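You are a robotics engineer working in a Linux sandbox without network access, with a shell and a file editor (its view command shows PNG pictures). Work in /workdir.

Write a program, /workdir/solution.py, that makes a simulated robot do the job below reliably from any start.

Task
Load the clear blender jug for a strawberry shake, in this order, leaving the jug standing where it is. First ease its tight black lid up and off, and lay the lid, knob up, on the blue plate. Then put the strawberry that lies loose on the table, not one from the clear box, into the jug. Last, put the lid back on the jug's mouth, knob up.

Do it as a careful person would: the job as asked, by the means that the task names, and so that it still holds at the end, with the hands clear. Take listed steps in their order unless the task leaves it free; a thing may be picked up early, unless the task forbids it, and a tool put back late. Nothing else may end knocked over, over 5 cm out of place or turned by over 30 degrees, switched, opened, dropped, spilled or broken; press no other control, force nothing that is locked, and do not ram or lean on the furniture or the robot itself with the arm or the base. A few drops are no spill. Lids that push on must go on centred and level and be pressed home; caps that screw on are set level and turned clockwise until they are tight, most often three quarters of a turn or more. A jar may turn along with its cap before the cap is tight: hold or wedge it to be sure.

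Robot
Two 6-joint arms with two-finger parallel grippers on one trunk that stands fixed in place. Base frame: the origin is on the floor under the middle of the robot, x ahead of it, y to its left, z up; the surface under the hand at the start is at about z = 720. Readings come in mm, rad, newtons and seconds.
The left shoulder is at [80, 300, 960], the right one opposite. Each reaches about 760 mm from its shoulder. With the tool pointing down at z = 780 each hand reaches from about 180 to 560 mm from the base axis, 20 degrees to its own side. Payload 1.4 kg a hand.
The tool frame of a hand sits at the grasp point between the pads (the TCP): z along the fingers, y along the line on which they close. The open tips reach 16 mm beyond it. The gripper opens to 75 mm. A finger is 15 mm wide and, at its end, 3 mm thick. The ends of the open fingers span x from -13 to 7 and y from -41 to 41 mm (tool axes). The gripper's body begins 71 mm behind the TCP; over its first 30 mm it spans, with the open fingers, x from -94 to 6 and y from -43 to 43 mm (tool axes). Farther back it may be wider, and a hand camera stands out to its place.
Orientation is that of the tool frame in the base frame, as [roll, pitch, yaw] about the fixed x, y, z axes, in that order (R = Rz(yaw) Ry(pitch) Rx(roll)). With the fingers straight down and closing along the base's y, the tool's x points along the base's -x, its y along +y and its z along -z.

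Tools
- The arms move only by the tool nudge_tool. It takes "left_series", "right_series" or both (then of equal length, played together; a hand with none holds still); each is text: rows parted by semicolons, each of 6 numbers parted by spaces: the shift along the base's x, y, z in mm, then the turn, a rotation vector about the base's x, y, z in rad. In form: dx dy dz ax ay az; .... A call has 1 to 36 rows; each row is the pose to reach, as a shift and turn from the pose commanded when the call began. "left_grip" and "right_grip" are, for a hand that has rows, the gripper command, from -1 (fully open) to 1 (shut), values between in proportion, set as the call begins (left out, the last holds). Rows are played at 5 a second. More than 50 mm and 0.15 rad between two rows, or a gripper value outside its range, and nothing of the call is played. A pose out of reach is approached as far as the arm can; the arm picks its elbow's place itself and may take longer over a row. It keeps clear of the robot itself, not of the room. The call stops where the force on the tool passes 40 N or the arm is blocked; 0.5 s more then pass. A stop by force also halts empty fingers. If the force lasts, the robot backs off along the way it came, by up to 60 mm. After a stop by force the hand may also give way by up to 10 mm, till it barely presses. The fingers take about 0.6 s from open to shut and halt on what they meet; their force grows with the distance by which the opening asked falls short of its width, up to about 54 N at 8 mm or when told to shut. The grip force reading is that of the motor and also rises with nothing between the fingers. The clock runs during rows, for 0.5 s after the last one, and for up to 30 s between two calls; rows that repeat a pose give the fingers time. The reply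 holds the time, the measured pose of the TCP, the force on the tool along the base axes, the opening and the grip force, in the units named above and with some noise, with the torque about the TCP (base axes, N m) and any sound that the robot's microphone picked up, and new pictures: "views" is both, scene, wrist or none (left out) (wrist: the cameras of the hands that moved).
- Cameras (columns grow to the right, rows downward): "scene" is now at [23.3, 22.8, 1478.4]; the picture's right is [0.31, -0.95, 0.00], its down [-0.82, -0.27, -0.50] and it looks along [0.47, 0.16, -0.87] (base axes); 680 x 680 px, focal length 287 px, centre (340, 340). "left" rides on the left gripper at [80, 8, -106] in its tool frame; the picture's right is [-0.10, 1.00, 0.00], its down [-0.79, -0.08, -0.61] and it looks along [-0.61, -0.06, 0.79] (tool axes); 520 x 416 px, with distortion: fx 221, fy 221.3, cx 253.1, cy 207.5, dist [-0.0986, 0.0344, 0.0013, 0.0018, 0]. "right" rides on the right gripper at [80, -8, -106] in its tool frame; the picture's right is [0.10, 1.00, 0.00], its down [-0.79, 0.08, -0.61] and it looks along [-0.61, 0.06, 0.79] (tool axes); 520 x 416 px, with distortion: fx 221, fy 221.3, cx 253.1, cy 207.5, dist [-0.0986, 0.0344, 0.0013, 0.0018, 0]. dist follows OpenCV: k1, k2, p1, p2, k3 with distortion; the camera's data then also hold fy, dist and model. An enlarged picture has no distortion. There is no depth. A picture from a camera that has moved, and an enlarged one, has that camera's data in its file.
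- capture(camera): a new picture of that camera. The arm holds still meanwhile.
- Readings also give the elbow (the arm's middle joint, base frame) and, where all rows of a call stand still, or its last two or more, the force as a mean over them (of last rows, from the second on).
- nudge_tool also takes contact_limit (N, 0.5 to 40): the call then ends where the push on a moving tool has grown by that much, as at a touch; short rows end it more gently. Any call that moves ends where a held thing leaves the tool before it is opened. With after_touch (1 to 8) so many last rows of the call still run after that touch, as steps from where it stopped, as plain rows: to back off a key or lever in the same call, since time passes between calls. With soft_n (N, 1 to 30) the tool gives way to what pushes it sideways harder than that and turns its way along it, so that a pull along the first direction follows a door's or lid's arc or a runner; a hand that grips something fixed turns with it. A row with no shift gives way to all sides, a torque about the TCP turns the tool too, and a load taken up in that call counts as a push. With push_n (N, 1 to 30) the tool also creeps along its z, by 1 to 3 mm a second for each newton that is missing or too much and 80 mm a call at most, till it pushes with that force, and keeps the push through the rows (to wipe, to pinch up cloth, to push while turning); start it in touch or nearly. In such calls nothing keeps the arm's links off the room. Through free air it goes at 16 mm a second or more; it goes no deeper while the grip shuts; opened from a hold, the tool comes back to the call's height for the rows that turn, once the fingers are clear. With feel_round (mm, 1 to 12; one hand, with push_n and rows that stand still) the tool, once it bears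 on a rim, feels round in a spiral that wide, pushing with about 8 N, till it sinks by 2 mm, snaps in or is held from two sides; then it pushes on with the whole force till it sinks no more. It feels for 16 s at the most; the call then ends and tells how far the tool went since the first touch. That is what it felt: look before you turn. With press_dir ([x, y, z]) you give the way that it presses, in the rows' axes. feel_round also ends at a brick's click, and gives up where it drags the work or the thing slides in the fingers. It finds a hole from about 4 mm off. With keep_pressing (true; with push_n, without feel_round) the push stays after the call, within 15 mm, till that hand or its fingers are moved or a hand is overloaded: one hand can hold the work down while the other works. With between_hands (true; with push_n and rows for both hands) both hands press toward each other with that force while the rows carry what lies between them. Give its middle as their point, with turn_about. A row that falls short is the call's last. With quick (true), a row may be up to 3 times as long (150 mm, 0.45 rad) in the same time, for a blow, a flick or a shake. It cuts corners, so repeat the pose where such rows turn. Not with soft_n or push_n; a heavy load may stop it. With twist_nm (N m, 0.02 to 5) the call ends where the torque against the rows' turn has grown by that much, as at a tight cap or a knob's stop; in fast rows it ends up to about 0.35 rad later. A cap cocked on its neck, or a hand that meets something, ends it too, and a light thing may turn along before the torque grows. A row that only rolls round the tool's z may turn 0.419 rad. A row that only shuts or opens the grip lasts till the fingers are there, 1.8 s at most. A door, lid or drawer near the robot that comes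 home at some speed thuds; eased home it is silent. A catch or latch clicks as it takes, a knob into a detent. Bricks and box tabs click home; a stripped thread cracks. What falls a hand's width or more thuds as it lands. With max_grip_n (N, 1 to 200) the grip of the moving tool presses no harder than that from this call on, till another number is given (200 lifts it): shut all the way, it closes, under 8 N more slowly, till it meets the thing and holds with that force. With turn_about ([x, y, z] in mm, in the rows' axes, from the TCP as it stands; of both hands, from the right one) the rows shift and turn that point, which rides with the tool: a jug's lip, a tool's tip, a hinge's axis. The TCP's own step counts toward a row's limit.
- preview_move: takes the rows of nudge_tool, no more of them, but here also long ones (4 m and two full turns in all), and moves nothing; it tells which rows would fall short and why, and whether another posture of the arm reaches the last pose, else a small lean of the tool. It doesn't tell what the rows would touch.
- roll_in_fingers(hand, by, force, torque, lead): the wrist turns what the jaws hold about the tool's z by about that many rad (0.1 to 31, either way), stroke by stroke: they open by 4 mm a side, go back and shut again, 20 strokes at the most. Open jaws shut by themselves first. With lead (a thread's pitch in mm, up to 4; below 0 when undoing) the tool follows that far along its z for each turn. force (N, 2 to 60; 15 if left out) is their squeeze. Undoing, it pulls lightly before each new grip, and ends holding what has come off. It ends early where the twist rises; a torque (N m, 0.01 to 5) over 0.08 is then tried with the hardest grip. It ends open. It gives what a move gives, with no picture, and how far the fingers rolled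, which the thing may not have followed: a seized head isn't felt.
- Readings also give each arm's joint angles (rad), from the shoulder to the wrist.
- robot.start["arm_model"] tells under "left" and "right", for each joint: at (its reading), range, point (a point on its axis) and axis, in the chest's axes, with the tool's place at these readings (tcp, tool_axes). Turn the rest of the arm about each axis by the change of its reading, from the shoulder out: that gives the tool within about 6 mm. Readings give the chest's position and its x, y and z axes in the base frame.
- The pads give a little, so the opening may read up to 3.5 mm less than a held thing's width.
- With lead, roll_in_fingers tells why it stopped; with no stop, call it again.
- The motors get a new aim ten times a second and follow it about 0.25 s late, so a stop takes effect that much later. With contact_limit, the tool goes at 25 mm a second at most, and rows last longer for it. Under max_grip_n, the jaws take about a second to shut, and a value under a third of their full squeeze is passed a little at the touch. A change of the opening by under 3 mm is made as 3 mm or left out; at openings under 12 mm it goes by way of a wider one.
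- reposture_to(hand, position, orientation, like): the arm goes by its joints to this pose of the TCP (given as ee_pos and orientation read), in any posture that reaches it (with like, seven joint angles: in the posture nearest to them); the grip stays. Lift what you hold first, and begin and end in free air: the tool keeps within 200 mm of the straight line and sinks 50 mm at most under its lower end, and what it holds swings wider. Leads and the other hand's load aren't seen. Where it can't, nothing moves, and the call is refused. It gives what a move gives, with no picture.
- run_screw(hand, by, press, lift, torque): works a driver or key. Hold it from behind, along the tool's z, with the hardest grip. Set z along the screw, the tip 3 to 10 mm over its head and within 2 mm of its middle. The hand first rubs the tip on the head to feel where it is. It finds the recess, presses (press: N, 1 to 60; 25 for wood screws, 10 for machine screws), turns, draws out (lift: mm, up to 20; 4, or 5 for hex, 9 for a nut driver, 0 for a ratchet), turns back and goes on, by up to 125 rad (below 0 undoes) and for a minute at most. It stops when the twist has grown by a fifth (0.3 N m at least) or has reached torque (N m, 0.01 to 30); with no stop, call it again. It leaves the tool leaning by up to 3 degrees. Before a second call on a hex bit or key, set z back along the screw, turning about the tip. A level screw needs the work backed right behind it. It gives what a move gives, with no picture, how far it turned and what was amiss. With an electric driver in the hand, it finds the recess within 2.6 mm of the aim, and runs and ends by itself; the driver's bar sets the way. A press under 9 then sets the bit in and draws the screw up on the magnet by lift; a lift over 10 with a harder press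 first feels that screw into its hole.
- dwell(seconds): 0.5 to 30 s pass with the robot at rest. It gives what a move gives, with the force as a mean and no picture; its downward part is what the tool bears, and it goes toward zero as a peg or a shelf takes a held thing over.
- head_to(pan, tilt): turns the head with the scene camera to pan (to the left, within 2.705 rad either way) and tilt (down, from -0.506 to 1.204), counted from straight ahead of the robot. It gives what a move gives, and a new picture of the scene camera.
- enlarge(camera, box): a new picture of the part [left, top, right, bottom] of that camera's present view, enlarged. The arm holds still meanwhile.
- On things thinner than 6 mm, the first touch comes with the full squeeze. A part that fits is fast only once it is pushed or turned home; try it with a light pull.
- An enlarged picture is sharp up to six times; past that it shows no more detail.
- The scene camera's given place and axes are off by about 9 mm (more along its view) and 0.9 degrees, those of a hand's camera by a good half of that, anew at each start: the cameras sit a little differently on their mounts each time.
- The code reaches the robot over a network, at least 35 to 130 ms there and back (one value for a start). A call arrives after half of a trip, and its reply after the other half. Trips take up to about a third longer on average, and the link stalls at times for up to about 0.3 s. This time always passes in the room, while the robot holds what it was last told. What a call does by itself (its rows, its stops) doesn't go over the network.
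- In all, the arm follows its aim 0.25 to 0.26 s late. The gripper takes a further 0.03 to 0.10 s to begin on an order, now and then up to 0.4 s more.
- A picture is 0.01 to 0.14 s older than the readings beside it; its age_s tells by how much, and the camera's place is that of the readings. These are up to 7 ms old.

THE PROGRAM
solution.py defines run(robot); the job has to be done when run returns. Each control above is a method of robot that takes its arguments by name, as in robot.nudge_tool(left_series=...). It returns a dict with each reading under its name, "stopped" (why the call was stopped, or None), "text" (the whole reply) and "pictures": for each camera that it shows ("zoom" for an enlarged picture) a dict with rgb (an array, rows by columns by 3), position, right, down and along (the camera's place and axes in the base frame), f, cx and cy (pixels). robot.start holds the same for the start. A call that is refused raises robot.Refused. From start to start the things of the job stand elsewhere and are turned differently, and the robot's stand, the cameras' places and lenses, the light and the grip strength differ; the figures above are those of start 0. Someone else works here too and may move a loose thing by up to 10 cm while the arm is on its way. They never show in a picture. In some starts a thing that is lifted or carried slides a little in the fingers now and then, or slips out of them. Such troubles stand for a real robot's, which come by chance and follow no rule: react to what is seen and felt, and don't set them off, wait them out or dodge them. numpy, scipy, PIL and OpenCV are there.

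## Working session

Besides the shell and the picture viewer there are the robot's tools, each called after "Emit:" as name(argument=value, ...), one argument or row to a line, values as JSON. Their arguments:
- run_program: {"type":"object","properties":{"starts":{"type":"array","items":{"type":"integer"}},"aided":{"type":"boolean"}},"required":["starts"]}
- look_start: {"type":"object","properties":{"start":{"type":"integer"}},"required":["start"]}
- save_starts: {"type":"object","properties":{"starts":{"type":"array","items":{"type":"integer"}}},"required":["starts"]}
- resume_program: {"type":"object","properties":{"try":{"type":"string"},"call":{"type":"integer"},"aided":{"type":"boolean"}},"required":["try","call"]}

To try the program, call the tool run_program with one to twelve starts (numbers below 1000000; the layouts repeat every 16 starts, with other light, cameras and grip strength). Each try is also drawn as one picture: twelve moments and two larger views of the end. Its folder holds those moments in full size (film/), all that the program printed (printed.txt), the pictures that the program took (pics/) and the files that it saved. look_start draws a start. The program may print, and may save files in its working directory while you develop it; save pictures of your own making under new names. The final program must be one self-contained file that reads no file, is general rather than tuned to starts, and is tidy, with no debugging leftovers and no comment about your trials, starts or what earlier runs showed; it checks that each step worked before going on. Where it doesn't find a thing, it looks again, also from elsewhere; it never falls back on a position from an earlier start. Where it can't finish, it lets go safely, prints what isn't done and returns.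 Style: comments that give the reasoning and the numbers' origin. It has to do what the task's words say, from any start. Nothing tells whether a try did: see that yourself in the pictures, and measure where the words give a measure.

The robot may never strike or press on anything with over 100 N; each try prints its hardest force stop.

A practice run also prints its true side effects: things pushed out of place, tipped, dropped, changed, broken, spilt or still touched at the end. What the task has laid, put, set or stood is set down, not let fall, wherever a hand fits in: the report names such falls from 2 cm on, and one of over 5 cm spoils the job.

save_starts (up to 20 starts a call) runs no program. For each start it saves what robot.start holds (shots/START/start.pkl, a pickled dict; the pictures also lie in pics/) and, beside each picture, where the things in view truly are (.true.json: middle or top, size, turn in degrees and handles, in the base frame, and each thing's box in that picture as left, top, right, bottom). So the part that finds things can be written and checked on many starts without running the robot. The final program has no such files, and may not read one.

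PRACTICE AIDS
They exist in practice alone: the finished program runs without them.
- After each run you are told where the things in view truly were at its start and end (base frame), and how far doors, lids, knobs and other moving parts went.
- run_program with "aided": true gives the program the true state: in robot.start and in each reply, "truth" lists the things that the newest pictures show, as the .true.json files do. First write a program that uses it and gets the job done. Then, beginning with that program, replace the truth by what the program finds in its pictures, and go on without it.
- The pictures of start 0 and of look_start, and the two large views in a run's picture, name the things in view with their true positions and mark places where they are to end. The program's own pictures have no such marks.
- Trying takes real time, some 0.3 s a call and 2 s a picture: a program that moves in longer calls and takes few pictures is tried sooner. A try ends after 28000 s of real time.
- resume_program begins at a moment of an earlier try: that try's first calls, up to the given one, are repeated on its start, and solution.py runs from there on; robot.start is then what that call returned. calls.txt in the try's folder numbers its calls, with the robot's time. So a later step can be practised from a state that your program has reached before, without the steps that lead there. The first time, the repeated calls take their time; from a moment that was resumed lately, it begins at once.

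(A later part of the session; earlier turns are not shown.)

View /workdir/dev/m1.png

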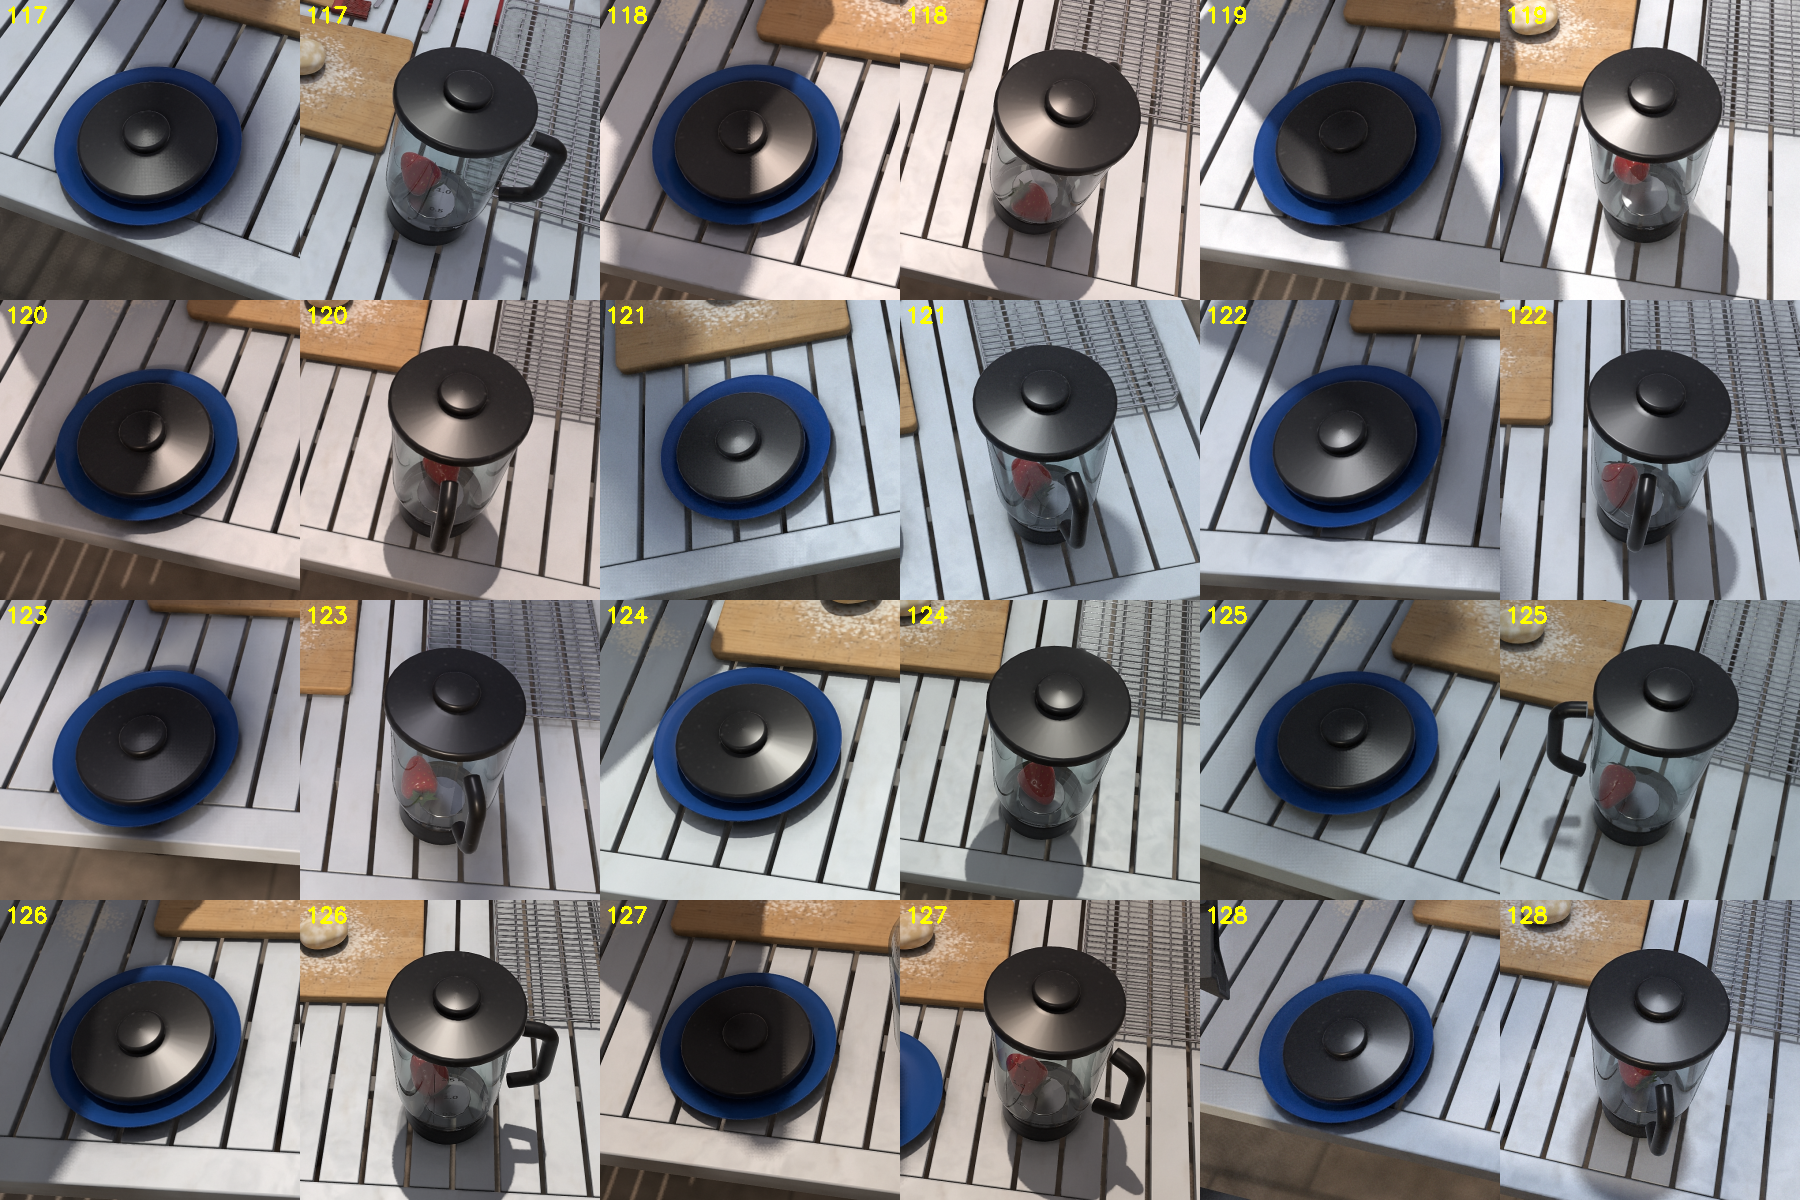

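View /workdir/dev/m2.png

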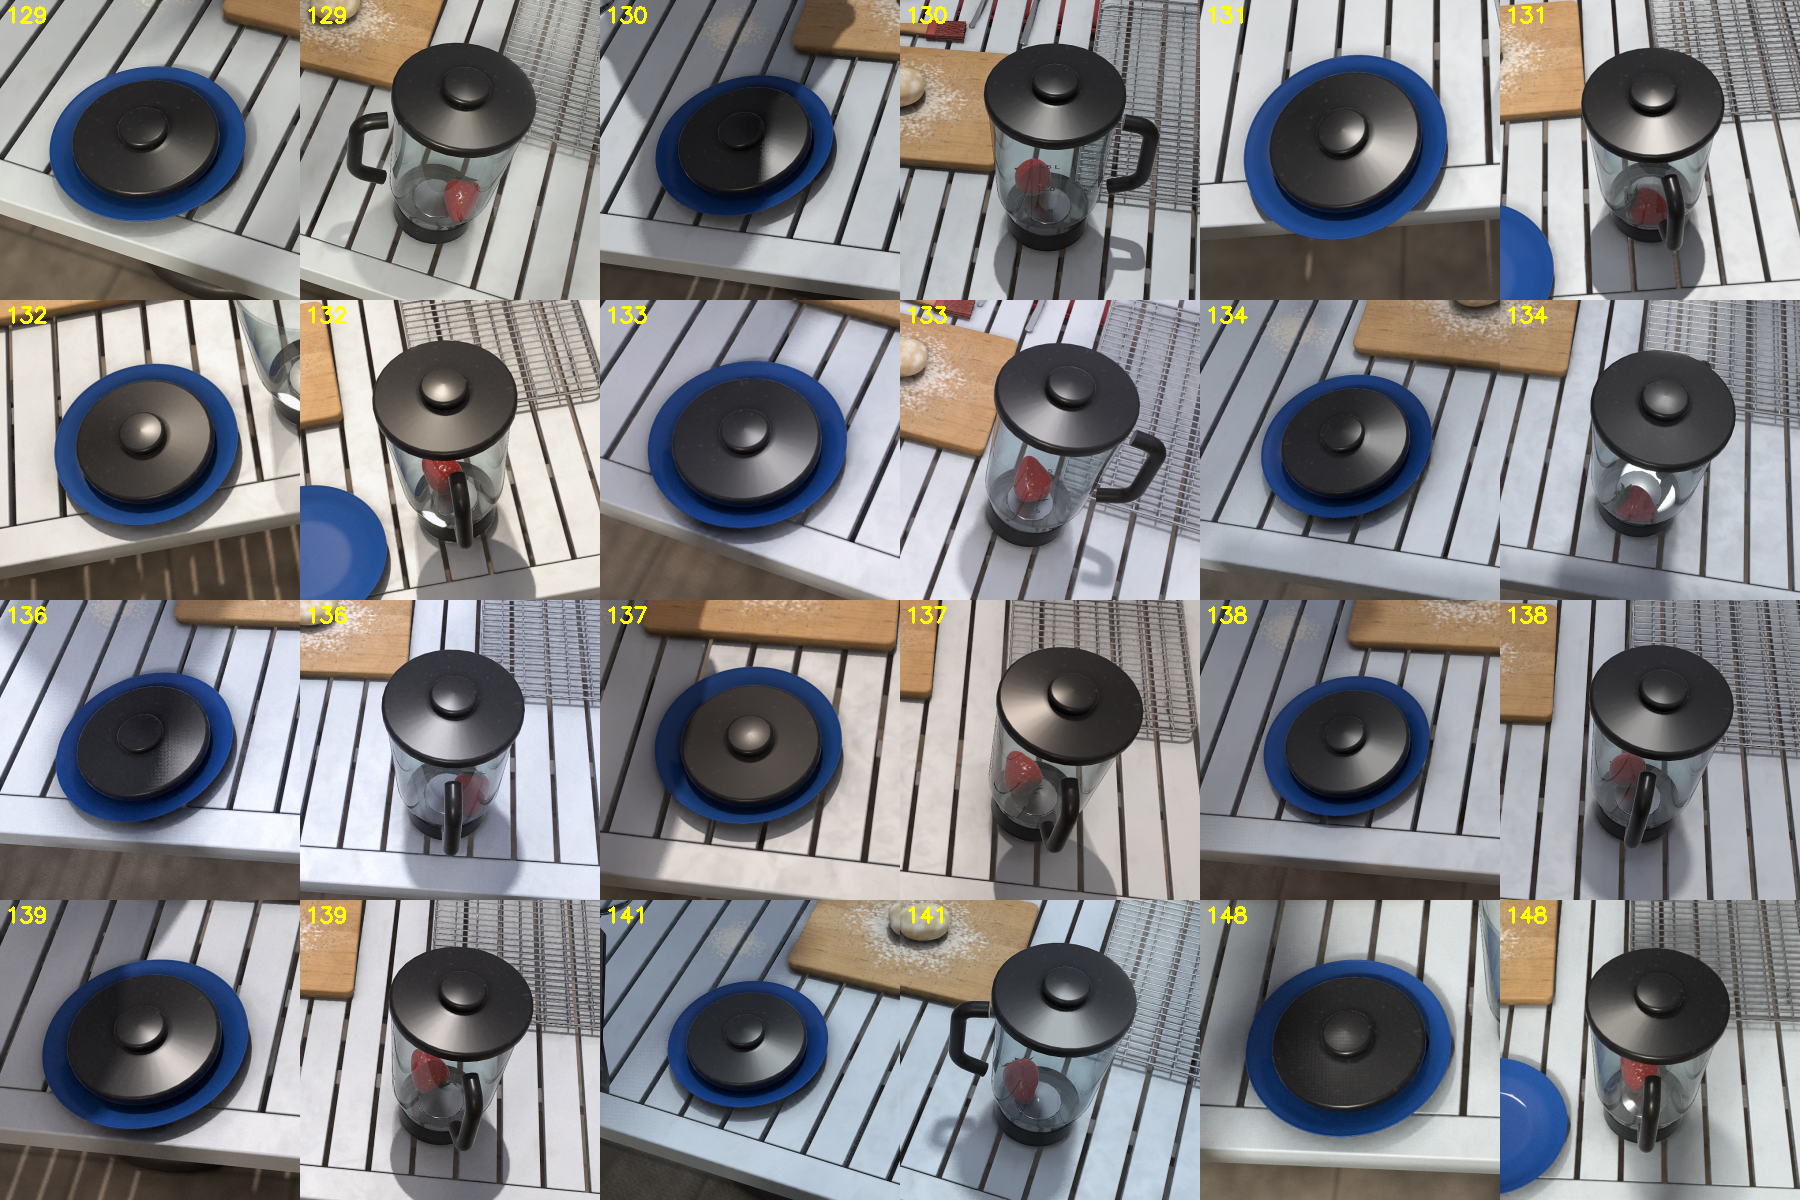

